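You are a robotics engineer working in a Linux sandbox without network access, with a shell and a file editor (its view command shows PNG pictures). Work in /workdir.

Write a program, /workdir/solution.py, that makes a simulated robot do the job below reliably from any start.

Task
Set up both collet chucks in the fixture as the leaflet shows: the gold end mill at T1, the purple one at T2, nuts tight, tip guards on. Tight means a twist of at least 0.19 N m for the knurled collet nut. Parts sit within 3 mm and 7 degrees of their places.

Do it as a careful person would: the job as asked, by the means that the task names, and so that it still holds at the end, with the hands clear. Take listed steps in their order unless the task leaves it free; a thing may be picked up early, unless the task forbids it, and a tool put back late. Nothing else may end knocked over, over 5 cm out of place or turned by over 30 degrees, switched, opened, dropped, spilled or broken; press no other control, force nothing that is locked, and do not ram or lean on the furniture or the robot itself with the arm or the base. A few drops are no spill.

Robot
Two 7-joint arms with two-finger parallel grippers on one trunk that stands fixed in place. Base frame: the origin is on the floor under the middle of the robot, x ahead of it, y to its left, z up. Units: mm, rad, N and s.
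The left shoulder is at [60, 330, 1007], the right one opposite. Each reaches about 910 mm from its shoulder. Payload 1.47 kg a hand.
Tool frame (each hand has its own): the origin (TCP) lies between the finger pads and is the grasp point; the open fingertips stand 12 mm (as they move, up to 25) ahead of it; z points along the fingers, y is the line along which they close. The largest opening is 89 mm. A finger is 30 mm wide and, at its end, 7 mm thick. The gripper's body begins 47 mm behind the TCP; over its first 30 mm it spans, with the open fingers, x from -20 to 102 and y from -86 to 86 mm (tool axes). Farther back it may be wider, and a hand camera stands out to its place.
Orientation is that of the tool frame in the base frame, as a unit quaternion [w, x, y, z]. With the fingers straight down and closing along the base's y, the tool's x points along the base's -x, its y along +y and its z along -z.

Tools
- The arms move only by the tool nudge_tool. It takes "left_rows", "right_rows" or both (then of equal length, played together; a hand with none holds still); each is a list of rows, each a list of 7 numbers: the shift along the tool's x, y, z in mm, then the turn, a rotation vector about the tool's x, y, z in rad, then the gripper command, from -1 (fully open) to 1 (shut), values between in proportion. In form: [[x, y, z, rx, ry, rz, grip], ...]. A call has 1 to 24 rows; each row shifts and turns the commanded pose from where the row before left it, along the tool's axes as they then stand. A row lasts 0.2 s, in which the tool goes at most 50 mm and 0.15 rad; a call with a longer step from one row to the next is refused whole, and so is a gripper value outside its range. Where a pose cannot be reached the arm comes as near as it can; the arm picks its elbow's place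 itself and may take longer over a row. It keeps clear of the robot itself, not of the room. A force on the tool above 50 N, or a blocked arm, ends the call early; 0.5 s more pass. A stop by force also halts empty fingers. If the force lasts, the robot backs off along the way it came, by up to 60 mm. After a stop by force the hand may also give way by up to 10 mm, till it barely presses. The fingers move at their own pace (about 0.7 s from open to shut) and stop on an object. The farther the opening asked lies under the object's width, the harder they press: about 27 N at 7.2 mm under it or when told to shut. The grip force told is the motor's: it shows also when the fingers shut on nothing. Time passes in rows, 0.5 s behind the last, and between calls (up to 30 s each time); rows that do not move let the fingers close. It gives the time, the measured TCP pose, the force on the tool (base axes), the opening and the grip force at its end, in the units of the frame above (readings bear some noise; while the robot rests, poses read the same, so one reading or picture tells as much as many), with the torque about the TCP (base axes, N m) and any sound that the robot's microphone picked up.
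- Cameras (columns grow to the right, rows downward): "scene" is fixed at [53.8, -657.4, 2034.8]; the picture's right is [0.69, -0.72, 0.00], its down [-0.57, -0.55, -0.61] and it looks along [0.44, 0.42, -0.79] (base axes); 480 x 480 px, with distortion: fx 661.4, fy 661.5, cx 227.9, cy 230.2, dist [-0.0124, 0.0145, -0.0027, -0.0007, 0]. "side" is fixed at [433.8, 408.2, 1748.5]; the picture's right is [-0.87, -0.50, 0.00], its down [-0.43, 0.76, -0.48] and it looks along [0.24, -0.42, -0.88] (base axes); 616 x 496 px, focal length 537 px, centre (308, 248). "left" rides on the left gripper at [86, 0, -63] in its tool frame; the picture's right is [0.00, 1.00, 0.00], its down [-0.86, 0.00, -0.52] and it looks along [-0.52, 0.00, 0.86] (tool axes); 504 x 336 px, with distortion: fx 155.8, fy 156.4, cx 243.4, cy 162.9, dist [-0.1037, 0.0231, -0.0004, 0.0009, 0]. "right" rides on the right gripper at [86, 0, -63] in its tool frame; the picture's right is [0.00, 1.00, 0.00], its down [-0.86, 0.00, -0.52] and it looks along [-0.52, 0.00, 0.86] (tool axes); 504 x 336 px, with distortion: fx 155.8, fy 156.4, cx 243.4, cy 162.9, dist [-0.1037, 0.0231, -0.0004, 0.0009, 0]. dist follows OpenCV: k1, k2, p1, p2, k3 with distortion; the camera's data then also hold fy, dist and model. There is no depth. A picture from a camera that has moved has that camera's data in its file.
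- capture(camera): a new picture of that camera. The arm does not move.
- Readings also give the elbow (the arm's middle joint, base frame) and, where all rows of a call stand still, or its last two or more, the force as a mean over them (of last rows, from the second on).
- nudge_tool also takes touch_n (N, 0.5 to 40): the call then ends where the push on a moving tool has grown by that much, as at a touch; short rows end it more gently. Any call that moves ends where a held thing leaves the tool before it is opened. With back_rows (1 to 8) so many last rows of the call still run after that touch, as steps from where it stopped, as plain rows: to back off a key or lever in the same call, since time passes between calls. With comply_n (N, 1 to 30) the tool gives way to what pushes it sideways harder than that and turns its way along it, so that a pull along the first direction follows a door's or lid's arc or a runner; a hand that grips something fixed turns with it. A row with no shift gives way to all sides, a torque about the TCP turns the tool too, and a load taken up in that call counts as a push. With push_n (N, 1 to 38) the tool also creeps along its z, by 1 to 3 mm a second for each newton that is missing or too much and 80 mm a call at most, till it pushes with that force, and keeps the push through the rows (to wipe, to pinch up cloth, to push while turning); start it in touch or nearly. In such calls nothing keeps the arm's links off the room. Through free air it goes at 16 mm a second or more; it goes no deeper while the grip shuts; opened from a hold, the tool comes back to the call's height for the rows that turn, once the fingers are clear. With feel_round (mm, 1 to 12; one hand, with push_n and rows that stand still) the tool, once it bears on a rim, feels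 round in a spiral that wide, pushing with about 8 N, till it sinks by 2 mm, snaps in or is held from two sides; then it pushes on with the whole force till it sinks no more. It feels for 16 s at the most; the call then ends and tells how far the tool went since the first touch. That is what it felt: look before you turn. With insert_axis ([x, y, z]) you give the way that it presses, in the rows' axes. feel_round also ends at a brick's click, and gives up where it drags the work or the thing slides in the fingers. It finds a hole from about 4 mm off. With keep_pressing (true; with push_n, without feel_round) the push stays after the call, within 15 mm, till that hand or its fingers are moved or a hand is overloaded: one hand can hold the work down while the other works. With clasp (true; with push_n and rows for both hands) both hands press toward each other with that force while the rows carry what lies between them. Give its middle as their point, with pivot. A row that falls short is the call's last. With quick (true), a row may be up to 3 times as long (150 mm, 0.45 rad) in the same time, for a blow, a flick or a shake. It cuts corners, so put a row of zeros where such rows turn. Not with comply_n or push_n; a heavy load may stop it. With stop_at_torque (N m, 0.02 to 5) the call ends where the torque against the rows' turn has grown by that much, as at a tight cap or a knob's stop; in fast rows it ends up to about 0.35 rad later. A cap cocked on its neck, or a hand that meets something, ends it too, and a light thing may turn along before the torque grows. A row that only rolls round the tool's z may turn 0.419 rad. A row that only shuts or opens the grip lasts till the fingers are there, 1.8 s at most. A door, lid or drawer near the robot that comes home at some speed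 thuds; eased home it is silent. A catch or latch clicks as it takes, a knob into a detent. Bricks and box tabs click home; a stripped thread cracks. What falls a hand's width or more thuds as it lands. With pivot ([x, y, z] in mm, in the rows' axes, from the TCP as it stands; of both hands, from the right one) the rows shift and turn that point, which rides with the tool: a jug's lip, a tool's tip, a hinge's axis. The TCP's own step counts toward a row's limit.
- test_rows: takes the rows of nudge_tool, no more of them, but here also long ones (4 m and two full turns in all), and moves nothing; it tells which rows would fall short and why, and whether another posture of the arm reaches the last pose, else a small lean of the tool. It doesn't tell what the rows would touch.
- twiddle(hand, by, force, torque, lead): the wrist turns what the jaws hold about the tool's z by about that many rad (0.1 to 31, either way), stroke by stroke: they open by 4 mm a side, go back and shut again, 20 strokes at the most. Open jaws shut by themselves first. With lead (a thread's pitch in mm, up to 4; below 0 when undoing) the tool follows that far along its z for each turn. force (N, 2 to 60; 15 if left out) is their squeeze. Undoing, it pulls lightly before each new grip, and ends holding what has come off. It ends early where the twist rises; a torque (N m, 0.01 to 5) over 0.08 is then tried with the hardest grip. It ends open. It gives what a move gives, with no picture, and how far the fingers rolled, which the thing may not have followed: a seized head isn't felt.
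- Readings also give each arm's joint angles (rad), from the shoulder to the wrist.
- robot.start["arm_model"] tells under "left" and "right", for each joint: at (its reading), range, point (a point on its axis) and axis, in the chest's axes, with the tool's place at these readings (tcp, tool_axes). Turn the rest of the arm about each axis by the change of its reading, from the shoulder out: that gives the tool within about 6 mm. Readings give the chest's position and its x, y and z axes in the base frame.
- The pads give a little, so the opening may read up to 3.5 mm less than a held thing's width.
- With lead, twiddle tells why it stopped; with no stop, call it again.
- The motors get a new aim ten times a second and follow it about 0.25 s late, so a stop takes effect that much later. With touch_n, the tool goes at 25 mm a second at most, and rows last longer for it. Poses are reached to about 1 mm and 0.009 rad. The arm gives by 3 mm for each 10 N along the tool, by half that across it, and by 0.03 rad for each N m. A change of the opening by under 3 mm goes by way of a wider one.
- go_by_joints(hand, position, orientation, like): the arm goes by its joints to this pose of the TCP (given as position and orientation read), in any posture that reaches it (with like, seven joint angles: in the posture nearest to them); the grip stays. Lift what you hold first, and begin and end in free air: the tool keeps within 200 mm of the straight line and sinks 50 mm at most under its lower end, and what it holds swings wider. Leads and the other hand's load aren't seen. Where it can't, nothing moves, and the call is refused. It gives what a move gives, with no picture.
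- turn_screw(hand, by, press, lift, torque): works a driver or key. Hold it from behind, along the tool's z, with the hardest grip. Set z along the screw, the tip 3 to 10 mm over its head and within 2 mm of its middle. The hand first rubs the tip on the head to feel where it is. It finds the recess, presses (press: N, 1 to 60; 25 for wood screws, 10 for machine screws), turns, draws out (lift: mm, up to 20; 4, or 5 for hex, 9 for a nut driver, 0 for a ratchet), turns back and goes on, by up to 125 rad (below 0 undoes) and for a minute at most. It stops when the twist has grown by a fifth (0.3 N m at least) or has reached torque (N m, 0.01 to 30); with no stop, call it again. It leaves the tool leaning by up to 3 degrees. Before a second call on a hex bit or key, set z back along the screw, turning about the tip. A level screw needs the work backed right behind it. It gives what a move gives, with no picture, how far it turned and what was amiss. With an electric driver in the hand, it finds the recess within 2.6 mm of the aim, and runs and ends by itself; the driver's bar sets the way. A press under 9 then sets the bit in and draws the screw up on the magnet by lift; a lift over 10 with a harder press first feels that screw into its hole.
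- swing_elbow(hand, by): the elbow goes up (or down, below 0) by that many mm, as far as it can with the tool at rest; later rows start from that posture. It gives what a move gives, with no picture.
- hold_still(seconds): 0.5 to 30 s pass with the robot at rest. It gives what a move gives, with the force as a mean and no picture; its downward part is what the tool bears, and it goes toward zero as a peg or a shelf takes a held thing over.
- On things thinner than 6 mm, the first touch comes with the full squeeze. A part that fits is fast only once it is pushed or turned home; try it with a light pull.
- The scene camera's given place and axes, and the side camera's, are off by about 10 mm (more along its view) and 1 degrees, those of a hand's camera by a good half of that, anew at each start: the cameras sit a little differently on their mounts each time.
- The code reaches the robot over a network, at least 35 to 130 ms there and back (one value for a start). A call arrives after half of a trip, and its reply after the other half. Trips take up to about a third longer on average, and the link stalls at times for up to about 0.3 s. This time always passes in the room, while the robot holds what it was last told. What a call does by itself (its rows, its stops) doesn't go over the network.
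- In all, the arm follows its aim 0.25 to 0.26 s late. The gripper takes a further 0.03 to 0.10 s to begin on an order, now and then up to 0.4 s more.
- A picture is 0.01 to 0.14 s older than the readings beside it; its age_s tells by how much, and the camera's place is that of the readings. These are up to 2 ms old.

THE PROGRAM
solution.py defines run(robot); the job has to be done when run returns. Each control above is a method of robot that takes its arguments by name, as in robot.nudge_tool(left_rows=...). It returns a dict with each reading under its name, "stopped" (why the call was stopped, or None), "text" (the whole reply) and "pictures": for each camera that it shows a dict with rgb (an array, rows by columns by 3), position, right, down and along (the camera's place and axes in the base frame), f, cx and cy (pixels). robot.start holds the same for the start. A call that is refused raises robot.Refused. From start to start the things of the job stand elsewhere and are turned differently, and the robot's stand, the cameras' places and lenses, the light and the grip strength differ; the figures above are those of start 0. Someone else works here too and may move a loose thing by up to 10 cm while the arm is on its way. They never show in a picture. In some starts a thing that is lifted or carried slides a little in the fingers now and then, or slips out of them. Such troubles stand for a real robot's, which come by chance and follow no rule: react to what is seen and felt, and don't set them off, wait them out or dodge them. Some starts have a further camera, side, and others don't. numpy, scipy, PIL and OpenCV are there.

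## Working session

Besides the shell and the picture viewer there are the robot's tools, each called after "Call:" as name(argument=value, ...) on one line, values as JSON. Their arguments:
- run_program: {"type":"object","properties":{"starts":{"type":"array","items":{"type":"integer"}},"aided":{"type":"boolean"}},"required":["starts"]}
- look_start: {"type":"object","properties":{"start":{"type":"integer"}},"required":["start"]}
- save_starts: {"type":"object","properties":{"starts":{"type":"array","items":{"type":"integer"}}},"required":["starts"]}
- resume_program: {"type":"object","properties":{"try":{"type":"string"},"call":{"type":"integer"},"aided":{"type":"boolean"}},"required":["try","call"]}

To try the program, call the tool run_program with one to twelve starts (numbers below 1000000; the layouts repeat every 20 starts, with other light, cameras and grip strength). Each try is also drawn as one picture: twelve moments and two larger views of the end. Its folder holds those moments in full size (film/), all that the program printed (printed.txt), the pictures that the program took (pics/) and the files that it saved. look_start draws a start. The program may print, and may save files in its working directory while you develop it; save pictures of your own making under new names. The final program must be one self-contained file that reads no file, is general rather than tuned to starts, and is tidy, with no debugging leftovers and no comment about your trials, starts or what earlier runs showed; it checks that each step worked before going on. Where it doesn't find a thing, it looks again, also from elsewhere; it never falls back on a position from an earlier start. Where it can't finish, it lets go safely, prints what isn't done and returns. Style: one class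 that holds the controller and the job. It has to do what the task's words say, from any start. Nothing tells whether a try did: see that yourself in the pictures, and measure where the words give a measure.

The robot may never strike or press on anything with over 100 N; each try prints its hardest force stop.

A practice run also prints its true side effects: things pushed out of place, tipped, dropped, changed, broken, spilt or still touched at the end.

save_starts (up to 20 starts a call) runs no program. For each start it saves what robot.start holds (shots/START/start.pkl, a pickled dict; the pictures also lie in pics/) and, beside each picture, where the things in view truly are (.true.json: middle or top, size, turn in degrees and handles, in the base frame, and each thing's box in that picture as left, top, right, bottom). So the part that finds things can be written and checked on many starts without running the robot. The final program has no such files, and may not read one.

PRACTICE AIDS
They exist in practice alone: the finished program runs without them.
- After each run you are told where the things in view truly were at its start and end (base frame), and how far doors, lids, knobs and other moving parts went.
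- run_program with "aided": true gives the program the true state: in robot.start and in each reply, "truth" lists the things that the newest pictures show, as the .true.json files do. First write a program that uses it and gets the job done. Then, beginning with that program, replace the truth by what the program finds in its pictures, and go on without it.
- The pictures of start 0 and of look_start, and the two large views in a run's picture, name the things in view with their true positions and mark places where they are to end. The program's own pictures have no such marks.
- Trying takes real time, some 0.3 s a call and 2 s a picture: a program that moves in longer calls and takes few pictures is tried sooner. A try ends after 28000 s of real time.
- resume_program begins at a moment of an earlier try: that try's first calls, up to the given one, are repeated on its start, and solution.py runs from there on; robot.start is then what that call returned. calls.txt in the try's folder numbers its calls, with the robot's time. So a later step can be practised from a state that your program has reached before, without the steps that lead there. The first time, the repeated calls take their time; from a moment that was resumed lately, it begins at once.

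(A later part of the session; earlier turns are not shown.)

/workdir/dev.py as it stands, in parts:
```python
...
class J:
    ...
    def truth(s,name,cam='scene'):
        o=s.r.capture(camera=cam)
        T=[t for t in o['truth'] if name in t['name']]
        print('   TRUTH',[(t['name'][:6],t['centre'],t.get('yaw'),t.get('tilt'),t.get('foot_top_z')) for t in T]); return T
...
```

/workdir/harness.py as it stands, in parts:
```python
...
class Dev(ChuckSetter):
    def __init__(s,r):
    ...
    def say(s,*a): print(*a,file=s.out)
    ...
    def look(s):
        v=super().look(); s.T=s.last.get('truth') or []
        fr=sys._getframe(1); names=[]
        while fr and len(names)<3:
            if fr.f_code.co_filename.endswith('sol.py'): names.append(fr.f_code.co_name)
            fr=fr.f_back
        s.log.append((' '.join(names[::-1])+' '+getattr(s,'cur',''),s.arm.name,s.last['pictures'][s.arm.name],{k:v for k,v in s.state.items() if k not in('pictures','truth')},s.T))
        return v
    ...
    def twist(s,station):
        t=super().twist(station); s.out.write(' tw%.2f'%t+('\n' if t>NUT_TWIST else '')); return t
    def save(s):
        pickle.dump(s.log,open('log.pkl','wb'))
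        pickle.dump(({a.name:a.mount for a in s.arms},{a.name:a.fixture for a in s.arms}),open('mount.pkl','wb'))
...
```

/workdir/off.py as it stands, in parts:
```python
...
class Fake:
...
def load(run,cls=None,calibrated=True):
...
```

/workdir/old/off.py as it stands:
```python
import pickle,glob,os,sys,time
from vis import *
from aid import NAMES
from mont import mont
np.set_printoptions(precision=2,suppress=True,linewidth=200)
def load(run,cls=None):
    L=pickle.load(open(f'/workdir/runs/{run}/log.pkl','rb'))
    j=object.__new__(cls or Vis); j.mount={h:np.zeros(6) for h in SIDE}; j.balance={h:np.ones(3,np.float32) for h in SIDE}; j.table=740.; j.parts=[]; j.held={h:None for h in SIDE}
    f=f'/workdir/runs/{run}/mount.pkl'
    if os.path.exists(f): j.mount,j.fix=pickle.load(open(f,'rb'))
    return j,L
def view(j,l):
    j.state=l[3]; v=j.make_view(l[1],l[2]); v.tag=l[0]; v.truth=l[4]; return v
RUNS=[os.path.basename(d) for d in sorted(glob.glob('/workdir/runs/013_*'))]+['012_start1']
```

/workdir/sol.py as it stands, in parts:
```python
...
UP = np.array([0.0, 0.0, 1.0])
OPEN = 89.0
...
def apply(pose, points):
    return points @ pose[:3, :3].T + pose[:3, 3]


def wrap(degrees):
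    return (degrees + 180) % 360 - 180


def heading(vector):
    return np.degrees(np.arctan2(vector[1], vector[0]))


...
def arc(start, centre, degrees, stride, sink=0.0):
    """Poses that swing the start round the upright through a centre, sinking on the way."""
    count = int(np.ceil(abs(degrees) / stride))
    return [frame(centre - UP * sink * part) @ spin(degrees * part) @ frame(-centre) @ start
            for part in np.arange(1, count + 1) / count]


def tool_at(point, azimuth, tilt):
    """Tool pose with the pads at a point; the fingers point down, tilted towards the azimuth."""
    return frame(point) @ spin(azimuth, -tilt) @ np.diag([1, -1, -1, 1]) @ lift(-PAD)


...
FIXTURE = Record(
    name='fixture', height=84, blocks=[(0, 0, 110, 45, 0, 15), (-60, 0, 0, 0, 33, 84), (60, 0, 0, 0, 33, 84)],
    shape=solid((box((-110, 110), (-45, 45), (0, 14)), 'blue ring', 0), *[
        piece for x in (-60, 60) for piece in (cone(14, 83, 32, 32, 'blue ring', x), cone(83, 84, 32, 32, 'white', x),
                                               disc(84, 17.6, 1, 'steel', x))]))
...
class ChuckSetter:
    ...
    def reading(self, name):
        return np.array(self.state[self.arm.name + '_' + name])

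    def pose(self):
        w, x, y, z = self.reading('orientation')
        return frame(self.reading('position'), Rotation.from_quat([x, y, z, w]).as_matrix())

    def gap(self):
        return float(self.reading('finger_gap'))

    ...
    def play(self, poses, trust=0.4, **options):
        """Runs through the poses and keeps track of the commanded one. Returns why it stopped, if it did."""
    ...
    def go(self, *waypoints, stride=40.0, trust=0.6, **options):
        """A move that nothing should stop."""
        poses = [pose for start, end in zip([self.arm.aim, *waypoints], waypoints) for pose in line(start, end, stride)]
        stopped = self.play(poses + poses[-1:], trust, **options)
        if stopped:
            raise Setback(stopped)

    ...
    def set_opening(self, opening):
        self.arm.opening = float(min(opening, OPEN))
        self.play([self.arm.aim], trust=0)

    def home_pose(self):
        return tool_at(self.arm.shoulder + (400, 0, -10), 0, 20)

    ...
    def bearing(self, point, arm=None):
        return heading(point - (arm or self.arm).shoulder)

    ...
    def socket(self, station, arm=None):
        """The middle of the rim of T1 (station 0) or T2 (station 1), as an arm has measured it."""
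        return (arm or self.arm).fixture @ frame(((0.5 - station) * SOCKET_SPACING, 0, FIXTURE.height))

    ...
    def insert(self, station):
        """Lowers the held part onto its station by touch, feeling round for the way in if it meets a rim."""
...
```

```bash
cd /workdir; grep -v "^stock" runs/017_start10/dev.txt | cut -c1-170 | head -42; echo ======; grep -v "^stock" runs/017_start7/dev.txt | cut -c1-170 | head -150
```

```text
rims right 0.71 [723.5 -55.1 736.4] 89.9 [ 6.1 -0.8 -4.1] [ 3.2 -4.4  2.5]
rims left 0.74 [723.  -54.3 737.9] 90.4 [-0.8  6.3 -3.2] [ 5.5  6.2 -3.5]
STEP fit c 1 t 55.5 call 40
  plan [714.1 220.2 803.4] left cost 4.3 az -30->-34 tilt 32->32 call 43
  refine #16 q0.65 a964 err [-0.7  0.7 -3.6] tilt 0 yaw 42
  refine #17 q0.57 a1041 err [-0.7  0.5 -3.6] tilt 0 yaw 42
  refine #18 q0.58 a2244 err [-0.9  0.7 -3.6] tilt 0 yaw 42
  touch over end [-0.5  0.2 13.6] stopped in row 16 (left hand): F [-0.1  0.9 -0.8] gap 34.8 call 55
  release foot [ 723.9 -114.5  761.6] gap 34.8
  inspect #21 c q0.48 a7254 off [-23.5   2.5  58. ] seat err [-0.5  0.7 -9.1] tilt 0 yaw 37
STEP key_in  1 t 97.5 call 62
  stroke -89 dz 0.3 None twist 0.10 F [-5.5 -1.5  9.8] call 71
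  SETBACK the fingers missed the chuck t 131.2 call 75
  stroke -76 dz -7.1 stopped in row 16 (right hand): the torque grew by the amoun twist 0.00 F [0.  1.5 0.9] call 96
  touch over end [-0.2 -0.1  9.8] stopped in row 4 (right hand): F [-0.2  1.3 -0.5] gap 34.5 call 98
  inspect #27 c q0.66 a6894 off [-4.  -4.2 58.8] seat err [ 0.4 -0.1 -3.6] tilt 0 yaw -90
STEP fit c 0 t 182.7 call 105
  plan [671.8 298.4 804.9] left cost 0.0 az -3->-26 tilt 24->24 call 108
  refine #27 q0.62 a967 err [-0.2  0.4 -2.1] tilt 0 yaw 0
  refine #28 q0.53 a1032 err [-0.2  0.2 -2.1] tilt 0 yaw 0
  refine #29 q0.55 a2253 err [-0.2  0.7 -2.1] tilt 0 yaw 0
  touch over end [-1.1 -0.2 15.2] stopped in row 14 (left hand): F [ 1.1  0.3 -2.8] gap 34.3 call 120
  release foot [722.5   5.6 763.1] gap 34.3
  inspect #32 c q0.58 a7051 off [ 0.5 13.  47.8] seat err [ 1.6 -0.3 -9.1] tilt 0 yaw -23
STEP key_in  0 t 223.9 call 127
  stroke -78 dz -6.1 stopped in row 16 (left hand): the torque grew by the amount twist 0.02 F [0.6 0.5 0.1] call 134
  touch over end [ 0.  -0.6  8.8] None F [-1.   0.9  8. ] gap 34.3 call 136
  inspect #34 c q0.60 a6992 off [ 0.5 13.8 49. ] seat err [-0.4 -0.3 -2.1] tilt 0 yaw -91
STEP fit yc 0 t 251.3 call 143
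  examine #36 upright q0.34 err [ 0.6 -1.1 -3.6] tilt 0 yaw 75
  SETBACK there is no way to grasp the yellow collet t 265.9 call 174
  examine #42 upright q0.34 err [ 1.2 -0.9 -3.6] tilt 0 yaw 75
  SETBACK there is no way to grasp the yellow collet t 299.5 call 217
  examine #48 upright q0.35 err [ 1.1 -0.6 -3.6] tilt 0 yaw 75
  SETBACK there is no way to grasp the yellow collet t 333.4 call 260
  examine #54 upright q0.34 err [ 1.1 -0.8 -3.6] tilt 0 yaw 75
  SETBACK there is no way to grasp the yellow collet t 366.9 call 303
  examine #60 upright q0.35 err [ 1.2 -0.8 -3.6] tilt 0 yaw 75
  SETBACK there is no way to grasp the yellow collet t 402.1 call 346
  examine #66 upright q0.36 err [ 1.2 -0.7 -3.6] tilt 0 yaw 75
  SETBACK there is no way to grasp the yellow collet t 436.1 call 389
  examine #72 upright q0.36 err [ 1.  -1.1 -3.6] tilt 0 yaw 75
======
rims right 0.83 [722.6 -54.5 739.5] 90.2 [ 3.5  4.1 -4.1] [ 1.2  4.4 -0.5]
rims left 0.78 [723.7 -55.1 739.1] 90.0 [0.9 2.  0.3] [1.9 5.3 3. ]
STEP fit c 1 t 56.4 call 40
  plan [715.4 187.6 806.5] left cost 4.4 az 8->-34 tilt 32->32 call 43
  refine #16 q0.49 a969 err [ 1.2 -0.4 -0.5] tilt 0 yaw 32
  refine #17 q0.47 a1057 err [ 0.9 -0.2 -0.5] tilt 0 yaw 32
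  refine #18 q0.51 a2431 err [ 0.7 -0.2 -0.5] tilt 0 yaw 32
  touch over end [-0.2  0.5 15.8] stopped in row 15 (left hand): F [-1.6  0.4 -1.8] gap 34.1 call 55
  release foot [ 724.2 -115.1  764.9] gap 34.1
  inspect #21 c q0.67 a3825 off [-0.5  2.   8. ] seat err [ 0.7 -0.1 -7.9] tilt 0 yaw -9
STEP key_in  1 t 96.7 call 62
  stroke -82 dz -7.7 stopped in row 19 (right hand): the torque grew by the amoun twist 0.04 F [-1.4  0.1 -0.1] call 71
  touch over end [-0.1  0.   9.9] stopped in row 4 (right hand): F [0.1 0.1 1.4] gap 34.6 call 73
  inspect #23 c q0.60 a5758 off [12.  -1.  46.8] seat err [-0.2 -0.5 -0.5] tilt 0 yaw -90
STEP fit c 0 t 132.6 call 80
  plan [687.2 272.4 806.5] left cost 0.0 az -5->-26 tilt 24->24 call 83
  refine #23 q0.47 a1026 err [ 1.4  0.1 -0.5] tilt 0 yaw -10
  refine #24 q0.46 a1088 err [ 0.9  0.4 -0.5] tilt 0 yaw -10
  refine #25 q0.50 a2411 err [ 1.2  0.9 -0.5] tilt 0 yaw -10
  touch over end [-0.5  0.5 15.8] stopped in row 15 (left hand): F [-0.1 -0.4 -3.1] gap 34.5 call 95
  release foot [724.3   4.6 764.9] gap 34.5
  inspect #28 c q0.54 a6775 off [ 8.5  5.5 43.2] seat err [ 0.8 -1.1 -7.9] tilt 0 yaw -31
STEP key_in  0 t 173.7 call 102
  stroke -58 dz -7.1 stopped in row 7 (left hand): the torque grew by the amount  twist -0.03 F [-0.5 -0.5 -0.3] call 109
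  touch over end [ 0.3 -0.2 10.1] stopped in row 4 (left hand):  F [0.  0.  0.1] gap 34.5 call 111
  inspect #30 c q0.46 a7585 off [ 1. 12. 46.] seat err [-0.2 -0.1 -0.9] tilt 0 yaw -90
STEP fit yc 0 t 199.5 call 118
  examine #32 upright q0.33 err [-0.7 -0.9 -0.5] tilt 0 yaw 55
  plan [ 606.3 -204.9  757.5] right cost 1.2 az -27->27 tilt 28->28 call 146
  refine #32 q0.57 a486 err [-1.2 -0.4 -0.5] tilt 0 yaw 55
  refine #33 q0.54 a623 err [-1.2 -0.6 -0.5] tilt 0 yaw 55
  refine #34 q0.54 a1103 err [-0.9 -0.6 -0.5] tilt 0 yaw 55
  touch over end [-0.1  0.4 18.5] stopped in row 19 (right hand) F [-0.2 -1.1 -0.3] gap 25.3 call 157
  release foot [722.5   5.9 860.1] gap 25.3
  inspect #37 yc q0.65 a1245 off [0.  0.5 0. ] seat err [-0.7 -0.5 -0.5] tilt 0 yaw 104
STEP fit bc 1 t 246.7 call 164
  examine #39 upright q0.35 err [-1.3  0.2 -0.5] tilt 0 yaw 98
  plan [ 656.7 -337.8  757.5] right cost 0.0 az -1->18 tilt 24->24 call 169
  refine #39 q0.56 a493 err [-1.  -0.6 -0.5] tilt 0 yaw 98
  refine #40 q0.54 a632 err [-1.  -0.8 -0.5] tilt 0 yaw 98
  refine #41 q0.53 a1168 err [-0.8 -0.8 -0.5] tilt 0 yaw 98
  touch over end [ 1.1  1.3 18.9] stopped in row 18 (right hand) F [-0.2 -1.2  1.4] gap 24.8 call 180
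  release foot [ 724.1 -113.4  860.5] gap 24.8
  inspect #44 bc q0.63 a1506 off [-0.2  0.8 -0.2] seat err [-0.2 -0.5 -0.5] tilt 0 yaw 125
STEP fit gem 0 t 281.1 call 187
  plan [ 767.6 -344.1  778.5] right cost 0.4 az -21->27 tilt 24->24 call 188
  refine #44 q0.55 a105 err [ 0.1 -0.1 -0.5] tilt 0 yaw 67
  refine #45 q0.58 a136 err [-0.4 -0.1 -0.5] tilt 0 yaw 67
  refine #46 q0.66 a259 err [-0.1 -0.1 -0.5] tilt 0 yaw 67
  touch over end [0.8 0.1 7.9] None F [-1.3 -0.3  9.6] gap 10.1 call 199
  release foot [723.5   5.8 849.5] gap 10.1
  inspect #49 gem q0.85 a496 off [ 0.2 -0.2 -1.8] seat err [-0.7 -0.5 -0.5] tilt 0 yaw 115
STEP fit pem 1 t 311.4 call 206
  plan [ 744.9 -394.   782. ] right cost 0.0 az -5->18 tilt 24->24 call 207
  refine #49 q0.68 a136 err [-1.3 -0.   0. ] tilt 0 yaw 107
  refine #50 q0.67 a181 err [-0.6 -0.   0. ] tilt 0 yaw 107
  refine #51 q0.68 a332 err [-0.3 -0.3  0. ] tilt 0 yaw 107
  touch over end [ 1.3 -0.6  8. ] None F [-2.3  0.5 10.5] gap 12.1 call 218
  release foot [ 724.7 -114.9  849.6] gap 12.1
  inspect #54 pem q0.74 a742 off [ 1.2 -0.5  0.2] seat err [-1.2  0.5  0. ] tilt 0 yaw 130
STEP fit n 1 t 341.2 call 225
  examine #56 upright q0.69 err [ 0.4 -1.2 -0.9] tilt 0 yaw 103
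  plan [540.4  40.8 750.1] right cost 1.0 az 38->18 tilt 24->24 call 234
  refine #56 q0.78 a1359 err [-1.3 -1.2 -0.9] tilt 0 yaw 103
  refine #57 q0.76 a1817 err [-1.6 -1.5 -0.9] tilt 0 yaw 103
  refine #58 q0.78 a2876 err [-1.3 -1.7 -0.9] tilt 0 yaw 103
  touch over end [0.6 0.5 6.5] None F [-2.3 -1.6  9. ] gap 44.2 call 246
  release foot [ 723.6 -113.9  868.1] gap 44.2
  inspect #61 n q0.70 a4794 off [-0.2  0.5 -0.2] seat err [-0.2 -0.5 -0.5] tilt 0 yaw 91
STEP tighten  1 t 392.8 call 253
  SETBACK the fingers missed the nut t 398.6 call 258
  stroke -80 dz -0.6 stopped in row 21 (right hand): the torque grew by the amoun twist -0.02 F [1.2 1.7 0.6] call 321
 tw0.09 tw0.12 tw0.21 tw0.22 tw0.22 tw0.22 tw0.30 tw0.25 tw0.27 tw0.24 tw0.19 tw0.26 tw0.20 tw0.23 tw0.20 tw0.20 tw0.24 tw0.16 tw0.13 tw0.10  SETBACK the nut did not get 
  stroke -10 dz 0.2 stopped in row 4 (right hand): the torque grew by the amount twist -0.06 F [ 0.2 -1.2 -0.3] call 360
 tw0.07 tw0.28 tw0.24 tw0.27 tw0.33
STEP fit n 0 t 623.2 call 368
  examine #71 upright q0.70 err [ 1.2  1.1 -0.9] tilt 0 yaw 108
  plan [581.2 279.1 750.1] left cost 0.0 az -6->-26 tilt 24->24 call 375
  refine #71 q0.69 a1430 err [ 0.5 -0.4 -0.9] tilt 0 yaw 108
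  refine #72 q0.73 a1934 err [ 1.  -0.4 -0.9] tilt 0 yaw 108
  refine #73 q0.77 a3121 err [ 0.5  0.6 -0.9] tilt 0 yaw 108
  touch over end [-50.5  92.2  58. ] None F [-0.8 -0.1 -1.5] gap 44.0 call 387
    FEEL None []
  release foot [674.9  97.7 839.2] gap 44.0
    ['heard: thud']
  inspect #76 n q0.51 a2709 off [ -0.8   4.  -49.5] seat err [  0.8 119.9   4.1] tilt 0 yaw 95
  SETBACK the nut is not on its station t 673.2 call 395
  examine #82 upright q0.60 err [ 3.6  0.9 -0.9] tilt 180 yaw -157
  plan [670.6  90.9 750.1] left cost 6.3 az -21->-26 tilt 42->42 call 414
  refine #82 q0.74 a1093 err [ 0.6  0.1 -0.9] tilt 180 yaw -157
  refine #83 q0.76 a1357 err [ 0.1  0.1 -0.9] tilt 180 yaw -157
  refine #84 q0.64 a3203 err [ 0.6  2.6 -0.9] tilt 180 yaw -157
  touch over end [ 0.6  0.6 18.7] stopped in row 5 (left hand):  F [-0.7  0.4  0.5] gap 43.1 call 426
    FEEL None ['the left tool went since the first touch: [1.1, 0.4, -0.3]']
  release foot [725.8   4.9 879.5] gap 43.7
  inspect #87 n q0.57 a4170 off [ 1.   1.  15.5] seat err [ -1.2  -0.1 -12.9] tilt 180 yaw -163
  SETBACK the nut does not sit right t 746.6 call 434
  plan [725.    5.  892.1] left cost 1.5 az -26->-26 tilt 24->24 call 449
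  refine #91 q0.76 a1470 err [ 0.   0.5 -0.9] tilt 180 yaw -163
  refine #92 q0.75 a1949 err [ 0.   1.  -0.9] tilt 180 yaw -163
  refine #93 q0.69 a3035 err [-1.8  1.8 -0.9] tilt 180 yaw -163
  touch over end [ 0.6 -0.3 18.3] stopped in row 5 (left hand):  F [-0.5  0.5  0.9] gap 43.3 call 461
    FEEL None ['the left tool went since the first touch: [-4.1, 0.1, -0.7]']
  release foot [721.    4.4 878.5] gap 43.3
  inspect #96 n q0.54 a6926 off [-2.5 -1.  17. ] seat err [  2.8   0.9 -12.9] tilt 180 yaw -162
  SETBACK the nut does not sit right t 815.6 call 469
  plan [721.    4.  892.1] right cost 1.3 az 27->27 tilt 24->24 call 482
  refine #100 q0.74 a1361 err [ 1.  -0.2 -0.9] tilt 180 yaw -162
  refine #101 q0.72 a1854 err [ 0.8 -0.2 -0.9] tilt 180 yaw -162
  refine #102 q0.68 a2829 err [ 0.5 -0.2 -0.9] tilt 180 yaw -162
  touch over end [ 1.4  1.3 15.5] stopped in row 5 (right hand): F [ 0.5 -0.4  1.4] gap 43.5 call 494
    FEEL None ['the right tool went since the first touch: [-0.1, 0.3, -0.7]']
  release foot [723.4   6.7 876.3] gap 43.1
  inspect #105 n q0.56 a4177 off [ 0.5  0.5 14.8] seat err [  0.3  -0.5 -12.5] tilt 180 yaw -168
  SETBACK the nut does not sit right t 879.5 call 502
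  plan [722.    6.  892.5] left cost 1.1 az -26->-26 tilt 24->24 call 515
  refine #109 q0.75 a1458 err [ 1.8 -0.2 -0.5] tilt 180 yaw -168
  refine #110 q0.75 a1954 err [ 2.8 -0.2 -0.5] tilt 180 yaw -168
  refine #111 q0.66 a3042 err [ 0.   0.8 -0.5] tilt 180 yaw -168
  touch over end [ 0.7 -1.1 17.8] stopped in row 5 (left hand):  F [-0.6  1.2  0.9] gap 43.5 call 527
    FEEL None ['the left tool went since the first touch: [-0.7, -1.2, -0.5]']
  release foot [724.3   2.5 878.6] gap 43.5
  inspect #114 n q0.58 a6669 off [-1.2 -1.5 16.8] seat err [  0.8   1.9 -12.9] tilt 180 yaw -163
  SETBACK the nut does not sit right t 943.8 call 535
  plan [723.    3.  892.1] right cost 1.6 az 37->27 tilt 24->24 call 548
  refine #118 q0.75 a1354 err [-0.5  0.5 -0.9] tilt 180 yaw -163
  refine #119 q0.72 a1839 err [ 0.5  0.5 -0.9] tilt 180 yaw -163
  refine #120 q0.71 a2878 err [-1.8 -0.5 -0.9] tilt 180 yaw -163
  touch over end [ 1.2 -0.  17.4] stopped in row 5 (right hand): F [0.7 0.  0.7] gap 43.7 call 560
    FEEL None ['the right tool went since the first touch: [-0.8, -1.6, -0.4]']
  release foot [722.3   3.4 878.9] gap 43.7
  inspect #123 n q0.57 a4268 off [ 0. -2. 16.] seat err [  0.3   1.5 -12.5] tilt 180 yaw -168
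  SETBACK the nut does not sit right t 1013.7 call 568
  plan [722.    4.  892.5] right cost 1.2 az 27->27 tilt 24->24 call 583
  refine #127 q0.79 a1390 err [ 1.   0.  -0.5] tilt 180 yaw -168
  refine #128 q0.76 a1832 err [ 0.  -1.  -0.5] tilt 180 yaw -168
  refine #129 q0.69 a2857 err [ 0.  -1.  -0.5] tilt 180 yaw -168
  touch over end [ 0.4  0.1 18.8] stopped in row 4 (right hand): F [-0.6 -0.5  0.1] gap 43.8 call 595
    FEEL None ['the right tool went since the first touch: [0.3, -2.5, -0.4]']
  release foot [723.6   4.  879.8] gap 43.8
  inspect #132 n q0.56 a4261 off [ 0.  -1.8 16. ] seat err [ -0.7   1.5 -12.5] tilt 180 yaw -167
  SETBACK the nut does not sit right t 1080.5 call 603
STEP fit btg 1 t 1094.8 call 615
  examine #138 upright q0.69 err [-0.3  0.4  0. ] tilt 0 yaw 112
  plan [ 568.7 -375.6  752. ] right cost 0.9 az -35->18 tilt 28->28 call 636
  refine #138 q0.84 a297 err [-1.5 -0.1  0. ] tilt 0 yaw 112
  refine #139 q0.78 a400 err [-1.  -0.6  0. ] tilt 0 yaw 112
  refine #140 q0.77 a673 err [-1.  -0.6  0. ] tilt 0 yaw 112
  touch over end [-11.4 -19.3  13. ] stopped in row 23 (right hand) F [-0.7 -0.7  0.4] gap 18.3 call 647
  release foot [ 711.9 -133.7  905.6] gap 18.3
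```

```bash
cd /workdir; ls runs/017_start7; sed -n '255,259p;384,388p' runs/017_start7/calls.txt | cut -c1-330; echo; sed -n '73,76p;146,151p' runs/017_start10/calls.txt | cut -c1-330; python3 - <<'E'
import pickle,numpy as np
for r,ks in (('017_start10',range(32,37)),('017_start7',[68,69,70,71,72,73,74,75,136,137,138,139,140,141])):
    L=pickle.load(open(f'runs/{r}/log.pkl','rb'))
    for k in ks:
        l=L[k]; h=l[1]; print(k,l[0],h,l[3][h+'_position'],l[3][h+'_joint angles'],l[3][h+'_elbow'], l[3][('left' if h=='right' else 'right')+'_position'])
E
```

```text
calls.txt
dev.txt
film
film.png
log.pkl
mount.pkl
pics
printed.txt
solution.py
255 395.4 s nudge_tool
256 396.2 s nudge_tool
257 397.4 s nudge_tool
258 398.6 s nudge_tool
259 400.0 s nudge_tool
384 647.3 s nudge_tool
385 648.1 s nudge_tool
386 651.1 s nudge_tool
387 652.9 s nudge_tool
388 665.5 s nudge_tool

73 128.7 s nudge_tool
74 130.2 s nudge_tool
75 131.2 s nudge_tool
76 132.5 s nudge_tool
146 262.7 s nudge_tool
147 262.8 s capture
148 265.9 s nudge_tool
149 266.0 s capture
150 266.3 s test_rows
151 266.4 s test_rows
32 chuck_height inspect look_round  left [677.2, 94.4, 864.1] [0.62, 0.586, -0.466, 1.789, 1.484, 0.81, -1.943] [234.4, 232.7, 1225.4] [456.5, -329.7, 1006.1]
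33 chuck_height inspect look_round  left [626.5, -15.2, 864.8] [0.913, 0.979, -0.124, 1.094, 2.276, -0.829, -1.539] [231.2, 116.2, 1127.8] [456.4, -330.1, 1006.1]
34 fit examine look_round yc right [549.4, -163.1, 774.1] [-1.506, -0.93, 2.044, 2.421, -0.11, -0.08, 1.436] [90.6, -78.5, 1160.4] [457.2, 329.7, 1006.7]
35 fit examine look_round yc right [578.6, -277.1, 797.5] [-2.604, -1.108, 2.101, 2.014, -1.162, -1.473, 0.742] [320.1, -227.6, 1113.6] [457.3, 329.6, 1006.7]
36 run persist survey yc right [637.3, -160.8, 961.8] [-2.238, -1.031, 1.682, 1.295, -1.833, -1.271, 2.438] [258.2, -162.1, 1149.1] [457.1, 329.8, 1006.6]
68 run persist survey  left [552.5, 193.7, 965.6] [-0.216, -0.103, 0.536, 2.288, -0.318, 0.576, 0.768] [83.5, 306.2, 1301.4] [456.4, -330.1, 1006.6]
69 fit examine look_round n left [509.5, 345.7, 773.1] [0.55, 0.387, -0.815, 2.485, 1.812, 0.922, -2.536] [204.9, 284.4, 1266.9] [456.5, -329.9, 1006.2]
70 fit examine look_round n left [495.2, 225.4, 777.6] [1.6, 0.969, -1.051, 2.133, 3.081, -0.244, -1.642] [97.3, 71.3, 1150.5] [456.5, -330.0, 1006.1]
71 fit pick refine n left [577.0, 280.3, 824.8] [-0.202, 0.487, 0.447, 1.852, 2.621, -0.469, -2.665] [241.0, 343.4, 1245.6] [456.5, -330.0, 1006.2]
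72 fit pick refine n left [575.5, 277.9, 800.8] [-0.178, 0.522, 0.44, 1.883, 2.522, -0.421, -2.552] [249.5, 339.8, 1237.8] [456.4, -330.0, 1006.2]
73 fit pick refine n left [577.8, 278.0, 768.2] [-0.098, 0.574, 0.354, 1.897, 2.459, -0.346, -2.471] [262.5, 330.0, 1224.8] [456.5, -329.9, 1006.2]
74 fit inspect look_round n left [677.1, 95.8, 888.0] [-0.374, 1.447, 1.747, 1.269, 1.623, -1.089, -3.061] [348.4, 386.8, 1054.4] [456.4, -329.8, 1006.2]
75 fit inspect look_round n left [635.2, -17.8, 882.1] [0.571, 1.405, 1.264, 0.571, 1.124, -1.459, -1.7] [275.9, 130.2, 1038.5] [456.3, -330.0, 1006.2]
136 fit examine look_round btg right [495.4, -309.5, 776.3] [-1.518, -0.897, 1.951, 2.684, -0.037, -0.119, 1.473] [97.4, -86.2, 1172.3] [456.8, 330.0, 1006.6]
137 fit examine look_round btg right [482.9, -430.8, 777.2] [-2.862, -1.169, 2.066, 2.323, -1.108, -1.649, 0.501] [341.6, -297.8, 1101.0] [456.8, 329.8, 1006.6]
138 fit pick refine btg right [565.4, -373.0, 830.0] [-2.138, -1.049, 1.67, 2.011, -1.824, -0.813, 2.74] [239.4, -141.9, 1147.9] [456.6, 330.2, 1006.6]
139 fit pick refine btg right [562.7, -374.1, 806.0] [-2.15, -1.054, 1.723, 2.049, -1.763, -0.764, 2.686] [248.2, -144.9, 1142.6] [456.7, 329.9, 1006.6]
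140 fit pick refine btg right [564.8, -373.7, 776.0] [-2.182, -1.075, 1.796, 2.065, -1.681, -0.714, 2.628] [254.1, -144.4, 1136.6] [456.7, 330.0, 1006.6]
141 fit inspect look_round btg right [650.4, -97.4, 944.5] [-1.955, -1.452, 1.239, 1.398, -1.592, -1.19, 3.056] [214.8, -82.0, 1058.9] [456.7, 330.0, 1006.6]
```

```bash
cd /workdir; cat >> harness.py <<'E'
def resumed(robot,run,cls=Dev):
    """Dev object for a resumed try: calibration from the run, things from the truth."""
    j=cls.__new__(cls); st=robot.start
    class R0: start=Fake.start
    ChuckSetter.__init__(j,R0); arms=j.arms
    robot.start.setdefault('arm_model',Fake.start['arm_model'])
    cls.__init__(j,robot)
    m,fx=pickle.load(open(f'/workdir/runs/{run}/mount.pkl','rb'))
    for j.arm in j.arms:
        a=j.arm; a.mount=m[a.name]; a.fixture=fx[a.name]; a.aim=j.pose(); a.parked=np.linalg.norm(a.aim[:3,3]-j.home_pose()[:3,3])<5
        a.opening=0 if j.reading('grasp_force')>5 else min(j.gap()+.3,OPEN)
    j.arm=min(j.arms,key=lambda a:a.parked); j.furniture=[Record(kind=FIXTURE,pose=j.arm.fixture)]
    return j
E
cat > solution.py <<'E'
import sys; sys.path.insert(0,'/workdir')
from harness import *
def run(robot):
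    print(robot.start['text'][:900])
    j=resumed(robot,'017_start7')
    j.play([j.arm.aim]); print(j.gap(), j.reading('grasp_force')); j.look(); j.save()
E
```

```text
(no output)
```

Call:
resume_program(try="017_start7", call=258, aided=true)

```text
start 7: the program ran to its end; ended at 400 s after 2 calls; force stops 0; side effects: none; picture: runs/018_start7/film.png
truly, at the start (base frame, mm): collet chuck middle [687.0, 274.0, 807.0], turned -10.0 degrees; yellow ringed collet middle [607.0, -204.0, 758.0], turned 55.0 degrees; gold coated end mill middle [768.0, -345.0, 779.0], turned 67.0 degrees; yellow tip guard middle [606.0, -312.0, 752.0], turned 95.0 degrees; collet chuck middle [715.0, 189.0, 807.0], turned 32.0 degrees; blue ringed collet middle [658.0, -338.0, 758.0], turned 98.0 degrees; purple coated end mill middle [746.0, -396.0, 782.0], turned 107.0 degrees; blue tip guard middle [569.0, -376.0, 752.0], turned 112.0 degrees; knurled collet nut middle [540.0, 42.0, 751.0], turned 103.0 degrees; knurled collet nut middle [580.0, 278.0, 751.0], turned 108.0 degrees
truly, at the end (base frame, mm): collet chuck middle [723.0, 6.0, 817.0], turned -90.0 degrees; yellow ringed collet middle [723.0, 6.0, 868.0], turned 104.0 degrees; gold coated end mill middle [723.0, 6.0, 883.0], turned 115.0 degrees; yellow tip guard middle [606.0, -312.0, 752.0], turned 95.0 degrees; collet chuck middle [723.0, -114.0, 817.0], turned -90.0 degrees; blue ringed collet middle [724.0, -113.0, 868.0], turned 121.0 degrees; purple coated end mill middle [724.0, -114.0, 886.0], turned 130.0 degrees; blue tip guard middle [569.0, -376.0, 752.0], turned 112.0 degrees; knurled collet nut middle [723.0, -114.0, 881.0], turned 90.0 degrees; knurled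 collet nut middle [580.0, 278.0, 751.0], turned 108.0 degrees; collet chuck leaflet middle [927.0, -75.0, 873.0], turned -93.0 degrees; end mill stand middle [757.0, -370.0, 755.0], turned -114.0 degrees; chuck stand middle [701.0, 231.0, 777.0], turned -72.0 degrees
t: 398.6
left_position: [456.4, 330.4, 1006.5]
left_orientation: [0.003, 0.985, 0.0, 0.175]
left_wrist_force: [0.6, 0.8, -0.3]
left_mean force: [-0.27, 0.15, -0.05]
left_moment: [-0.01, 0.01, 0.01]
left_finger_gap: 88.8
left_grasp_force: 0.0
left_joint angles: [-0.22, -0.541, 0.195, 2.534, 0.164, 0.794, -0.127]
left_elbow: [-42.0, 296.3, 1286.1]
right_position: [698.0, -151.6, 898.6]
right_orientation: [-0.153, 0.823, 0.477, 0.269]
right_wrist_force: [1.0, -0.3, 0.1]
right_mean force: [-0.42, -0.55, 0.72]
right_moment: [0.01, 0.01, 0.01]
right_finger_gap: 64.0
right_grasp_force: 0.0
right_joint angles: [0.056, 1.201, 0.065, 0.436, -2.653, -1.171, 2.042]
right_elbow: [351.3, -308.7, 1066.2]
right joints allow a turn about the tool's z of: [1.047, -5.061]
chest position: [0.0, -0.0, 1007.1]
chest axes: [[1.0, 0.0, 0.0], [0.0, 1.0, 0.0], [0.0, 0.0, 1.0]]
64.0 0.1
```

```bash
cd /workdir; cat > solution.py <<'E'
import sys; sys.path.insert(0,'/workdir')
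from harness import *
def run(robot):
    j=resumed(robot,'017_start7'); c=j.socket(1)[:3,3]
    def show(tag):
        j.look(); y={t['name'][:9]:(t['yaw'],t['centre']) for t in j.T if abs(t['centre'][1]+115)<10}
        j.say(tag,'tool %.2f aim %.2f'%(heading(j.pose()[:3,1]),heading(j.arm.aim[:3,1])),'tw %.2f'%ChuckSetter.twist(j,1),'M',j.reading('moment')*100,'F',j.reading('wrist_force'),'gap',j.gap(),j.reading('grasp_force'),'nut',y['knurled c'][0],'chuck',y['collet ch'][0])
    show('start')
    for k in range(14):
        j.play(arc(j.arm.aim,c,-0.7,1)*4,trust=0); show('small')
    for k in range(4):
        j.play(arc(j.arm.aim,c,-2,2)*4,trust=0); show('big')
    j.say(j.state['text'][-600:])
E
```

```text
(no output)
```

Call:
resume_program(try="017_start7", call=321, aided=true)

```text
start 7: the program ran to its end; ended at 581 s after 37 calls; force stops 0; side effects: cc nut is still touched; picture: runs/019_start7/film.png
truly, at the start (base frame, mm): collet chuck middle [687.0, 274.0, 807.0], turned -10.0 degrees; yellow ringed collet middle [607.0, -204.0, 758.0], turned 55.0 degrees; gold coated end mill middle [768.0, -345.0, 779.0], turned 67.0 degrees; yellow tip guard middle [606.0, -312.0, 752.0], turned 95.0 degrees; collet chuck middle [715.0, 189.0, 807.0], turned 32.0 degrees; blue ringed collet middle [658.0, -338.0, 758.0], turned 98.0 degrees; purple coated end mill middle [746.0, -396.0, 782.0], turned 107.0 degrees; blue tip guard middle [569.0, -376.0, 752.0], turned 112.0 degrees; knurled collet nut middle [540.0, 42.0, 751.0], turned 103.0 degrees; knurled collet nut middle [580.0, 278.0, 751.0], turned 108.0 degrees
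truly, at the end (base frame, mm): collet chuck middle [723.0, 6.0, 817.0], turned -90.0 degrees; yellow tip guard middle [606.0, -312.0, 752.0], turned 95.0 degrees; collet chuck middle [723.0, -115.0, 817.0], turned -92.0 degrees; blue ringed collet middle [724.0, -114.0, 868.0], turned 120.0 degrees; purple coated end mill middle [724.0, -114.0, 886.0], turned 128.0 degrees; blue tip guard middle [569.0, -376.0, 752.0], turned 112.0 degrees; knurled collet nut middle [723.0, -115.0, 876.0], turned 91.0 degrees; knurled collet nut middle [580.0, 278.0, 751.0], turned 108.0 degrees; collet chuck leaflet middle [927.0, -75.0, 873.0], turned -93.0 degrees; end mill stand middle [757.0, -370.0, 755.0], turned -114.0 degrees; chuck stand middle [701.0, 231.0, 777.0], turned -72.0 degrees
```

```bash
cd /workdir; cat runs/019*/dev.txt | cut -c1-200
```

```text
start tool -116.50 aim -116.50 tw 0.15 M [ 8. -3. 14.] F [ 0.3 -1.4  0.7] gap 44.3 27.2 nut 101.0 chuck -92.0
small tool -117.23 aim -117.20 tw 0.17 M [ 4. -1. 16.] F [ 0.6 -1.4  0.8] gap 44.3 26.6 nut 101.0 chuck -92.0
small tool -117.96 aim -117.90 tw 0.11 M [ 2. -2. 11.] F [ 0.7 -0.4  0.2] gap 44.3 26.4 nut 101.0 chuck -92.0
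small tool -119.06 aim -118.60 tw 0.01 M [ 1. -4.  1.] F [ 2.  -1.1  0. ] gap 44.3 26.3 nut 101.0 chuck -92.0
small tool -119.54 aim -119.30 tw 0.04 M [ 3. -6.  3.] F [-0.3 -0.9  2.5] gap 44.1 25.9 nut 101.0 chuck -92.0
small tool -120.10 aim -120.00 tw -0.03 M [ 3. -5. -3.] F [ 2.6 -1.3  3. ] gap 44.1 26.1 nut 101.0 chuck -92.0
small tool -120.78 aim -120.70 tw -0.07 M [ 15. -11.  -7.] F [ 2.  -1.1  2.8] gap 44.1 25.3 nut 101.0 chuck -92.0
small tool -121.74 aim -121.40 tw -0.00 M [16. -9. -1.] F [ 0.1 -1.   0.5] gap 44.1 24.9 nut 101.0 chuck -92.0
small tool -122.23 aim -122.10 tw -0.02 M [ 3. -5. -3.] F [-0.1 -1.5  2.1] gap 43.9 24.5 nut 101.0 chuck -92.0
small tool -123.27 aim -122.80 tw 0.02 M [14. -4.  1.] F [-0.3 -0.9  2.8] gap 43.9 24.1 nut 101.0 chuck -92.0
small tool -123.62 aim -123.50 tw 0.13 M [ 6. -4. 13.] F [ 0.  -0.4  0.6] gap 43.9 24.6 nut 101.0 chuck -92.0
small tool -124.37 aim -124.20 tw 0.22 M [ 2.  2. 21.] F [-0.8 -1.1  1.1] gap 43.9 24.2 nut 100.0 chuck -92.0
small tool -124.83 aim -124.90 tw 0.24 M [-2. -4. 26.] F [ 2.7  0.5 -0.2] gap 43.9 24.2 nut 100.0 chuck -92.0
small tool -125.32 aim -125.60 tw 0.22 M [-2. -1. 24.] F [2.8 1.4 0.1] gap 43.9 24.3 nut 99.0 chuck -92.0
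small tool -126.19 aim -126.30 tw 0.26 M [-3.  1. 27.] F [-0.8  2.   2.3] gap 43.9 24.0 nut 99.0 chuck -92.0
big tool -128.03 aim -128.30 tw 0.29 M [-1.  3. 31.] F [1.7 2.3 2. ] gap 43.9 23.6 nut 97.0 chuck -92.0
big tool -130.08 aim -130.30 tw 0.29 M [ 1.  1. 29.] F [ 0.7 -0.4  2.2] gap 43.9 24.0 nut 95.0 chuck -92.0
big tool -132.21 aim -132.30 tw 0.34 M [-1.  1. 35.] F [0.6 0.5 0.4] gap 43.9 23.6 nut 92.0 chuck -92.0
big tool -134.08 aim -134.30 tw 0.30 M [ 0. -1. 29.] F [-0.5 -1.   2.5] gap 43.9 24.8 nut 91.0 chuck -92.0
-0.541, 0.197, 2.536, 0.162, 0.791, -0.127]
left_elbow: [-41.2, 297.6, 1285.7]
right_position: [717.4, -108.9, 896.3]
right_orientation: [0.088, 0.9, -0.365, 0.224]
right_wrist_force: [-0.5, -1.0, 2.5]
right_mean force: [-0.39, -0.6, 2.01]
right_moment: [0.0, -0.01, 0.29]
right_finger_gap: 43.9
right_grasp_force: 24.8
right_joint angles: [0.843, 0.799, -0.59, 1.328, -0.051, 0.923, 1.241]
right_elbow: [244.1, -169.4, 1180.2]
right joints allow a turn about the tool's z of: [2.094, -4.712]
chest position: [-0.1, -0.0, 1007.1]
chest axes: [[1.0, 0.0, 0.0001], [0.0, 1.0, 0.0], [-0.0001, 0.0, 1.0]]
```

```bash
cd /workdir; cat > solution.py <<'E'
import sys; sys.path.insert(0,'/workdir')
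from harness import *
def run(robot):
    j=resumed(robot,'017_start7'); c=j.socket(1)[:3,3]
    def show(tag):
        tw=ChuckSetter.twist(j,1); j.look(); y={t['name'][:9]:(t['yaw'],t['centre']) for t in j.T if abs(t['centre'][1]+115)<10}
        j.say(tag,'tool %.1f'%(heading(j.pose()[:3,1])),'tw %.2f'%tw,'gap',j.gap(),j.reading('grasp_force'),'nut',y['knurled c'][0],'chuck',y['collet ch'][0],str(j.state['stopped'])[:150])
    show('start')
    def back(): 
        j.set_opening(58); p=apply(j.socket(1),UP*(41+21)); j.go(*arc(j.arm.aim,p,wrap(j.bearing(p)+45-heading(j.arm.aim[:3,0])),7.5)[:-1],tool_at(p,j.bearing(p)+45,28)); j.set_opening(0); show('regrip')
    back()
    for tq in (0.2,0.25,0.3,0.35):
        j.play(arc(j.arm.aim,c,-22,1),trust=0,stop_at_torque=tq); show('stop %.2f'%tq)
    back()
    for k in range(8):
        j.play(arc(j.arm.aim,c,-8,2),trust=0); show('8deg')
    back()
    for k in range(3):
        j.play(arc(j.arm.aim,c,-28,4),trust=0); show('28deg')
E
```

```text
(no output)
```

Call:
resume_program(try="017_start7", call=321, aided=true)

```text
start 7: the program ran to its end; ended at 597 s after 43 calls; force stops 0; side effects: cc nut is still touched; picture: runs/020_start7/film.png
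truly, at the start (base frame, mm): collet chuck middle [687.0, 274.0, 807.0], turned -10.0 degrees; yellow ringed collet middle [607.0, -204.0, 758.0], turned 55.0 degrees; gold coated end mill middle [768.0, -345.0, 779.0], turned 67.0 degrees; yellow tip guard middle [606.0, -312.0, 752.0], turned 95.0 degrees; collet chuck middle [715.0, 189.0, 807.0], turned 32.0 degrees; blue ringed collet middle [658.0, -338.0, 758.0], turned 98.0 degrees; purple coated end mill middle [746.0, -396.0, 782.0], turned 107.0 degrees; blue tip guard middle [569.0, -376.0, 752.0], turned 112.0 degrees; knurled collet nut middle [540.0, 42.0, 751.0], turned 103.0 degrees; knurled collet nut middle [580.0, 278.0, 751.0], turned 108.0 degrees
truly, at the end (base frame, mm): collet chuck middle [723.0, 6.0, 817.0], turned -90.0 degrees; yellow ringed collet middle [723.0, 6.0, 868.0], turned 104.0 degrees; gold coated end mill middle [723.0, 6.0, 883.0], turned 115.0 degrees; yellow tip guard middle [606.0, -312.0, 752.0], turned 95.0 degrees; collet chuck middle [723.0, -115.0, 817.0], turned -92.0 degrees; blue ringed collet middle [724.0, -114.0, 868.0], turned 120.0 degrees; purple coated end mill middle [724.0, -114.0, 887.0], turned 128.0 degrees; blue tip guard middle [569.0, -376.0, 752.0], turned 112.0 degrees; knurled collet nut middle [723.0, -114.0, 876.0], turned 86.0 degrees; knurled collet nut middle [580.0, 278.0, 751.0], turned 108.0 degrees; collet chuck leaflet middle [927.0, -75.0, 873.0], turned -93.0 degrees; end mill stand middle [757.0, -370.0, 755.0], turned -114.0 degrees; chuck stand middle [701.0, 231.0, 777.0], turned -72.0 degrees
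```

```bash
cd /workdir; cat runs/020*/dev.txt | cut -c1-220
```

```text
start tool -116.5 tw 0.15 gap 44.3 27.2 nut 101.0 chuck -92.0 None
regrip tool -27.3 tw -0.03 gap 44.3 27.8 nut 101.0 chuck -91.0 None
stop 0.20 tool -34.3 tw -0.09 gap 43.7 25.5 nut 100.0 chuck -92.0 stopped in row 9 (right hand): the torque grew by the amount asked; the commanded pose is now the measured one
stop 0.25 tool -36.5 tw -0.04 gap 43.7 25.7 nut 98.0 chuck -92.0 stopped in row 4 (right hand): the torque grew by the amount asked; the commanded pose is now the measured one
stop 0.30 tool -39.3 tw 0.02 gap 43.7 25.7 nut 95.0 chuck -92.0 stopped in row 4 (right hand): the torque grew by the amount asked; the commanded pose is now the measured one
stop 0.35 tool -48.4 tw 0.03 gap 43.7 25.0 nut 87.0 chuck -92.0 stopped in row 11 (right hand): the torque grew by the amount asked; the commanded pose is now the measured one
regrip tool -26.7 tw 0.04 gap 44.7 28.0 nut 87.0 chuck -92.0 None
8deg tool -34.6 tw 0.29 gap 44.7 27.9 nut 86.0 chuck -92.0 None
8deg tool -42.7 tw 0.03 gap 44.6 27.3 nut 87.0 chuck -92.0 None
8deg tool -50.1 tw 0.55 gap 43.8 25.8 nut 86.0 chuck -92.0 None
8deg tool -58.3 tw 0.43 gap 44.9 28.0 nut 86.0 chuck -92.0 None
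8deg tool -66.6 tw 0.21 gap 44.9 27.9 nut 86.0 chuck -92.0 None
8deg tool -75.0 tw 0.04 gap 44.0 25.6 nut 87.0 chuck -92.0 None
8deg tool -82.0 tw 0.54 gap 44.0 26.6 nut 86.0 chuck -92.0 None
8deg tool -90.6 tw 0.37 gap 45.1 27.6 nut 86.0 chuck -92.0 None
regrip tool -27.3 tw 0.07 gap 45.0 27.9 nut 87.0 chuck -91.0 None
28deg tool -54.3 tw 0.53 gap 44.6 27.6 nut 86.0 chuck -92.0 None
28deg tool -82.1 tw 0.52 gap 43.9 26.1 nut 86.0 chuck -92.0 None
28deg tool -109.9 tw 0.53 gap 43.5 25.2 nut 86.0 chuck -92.0 None
```

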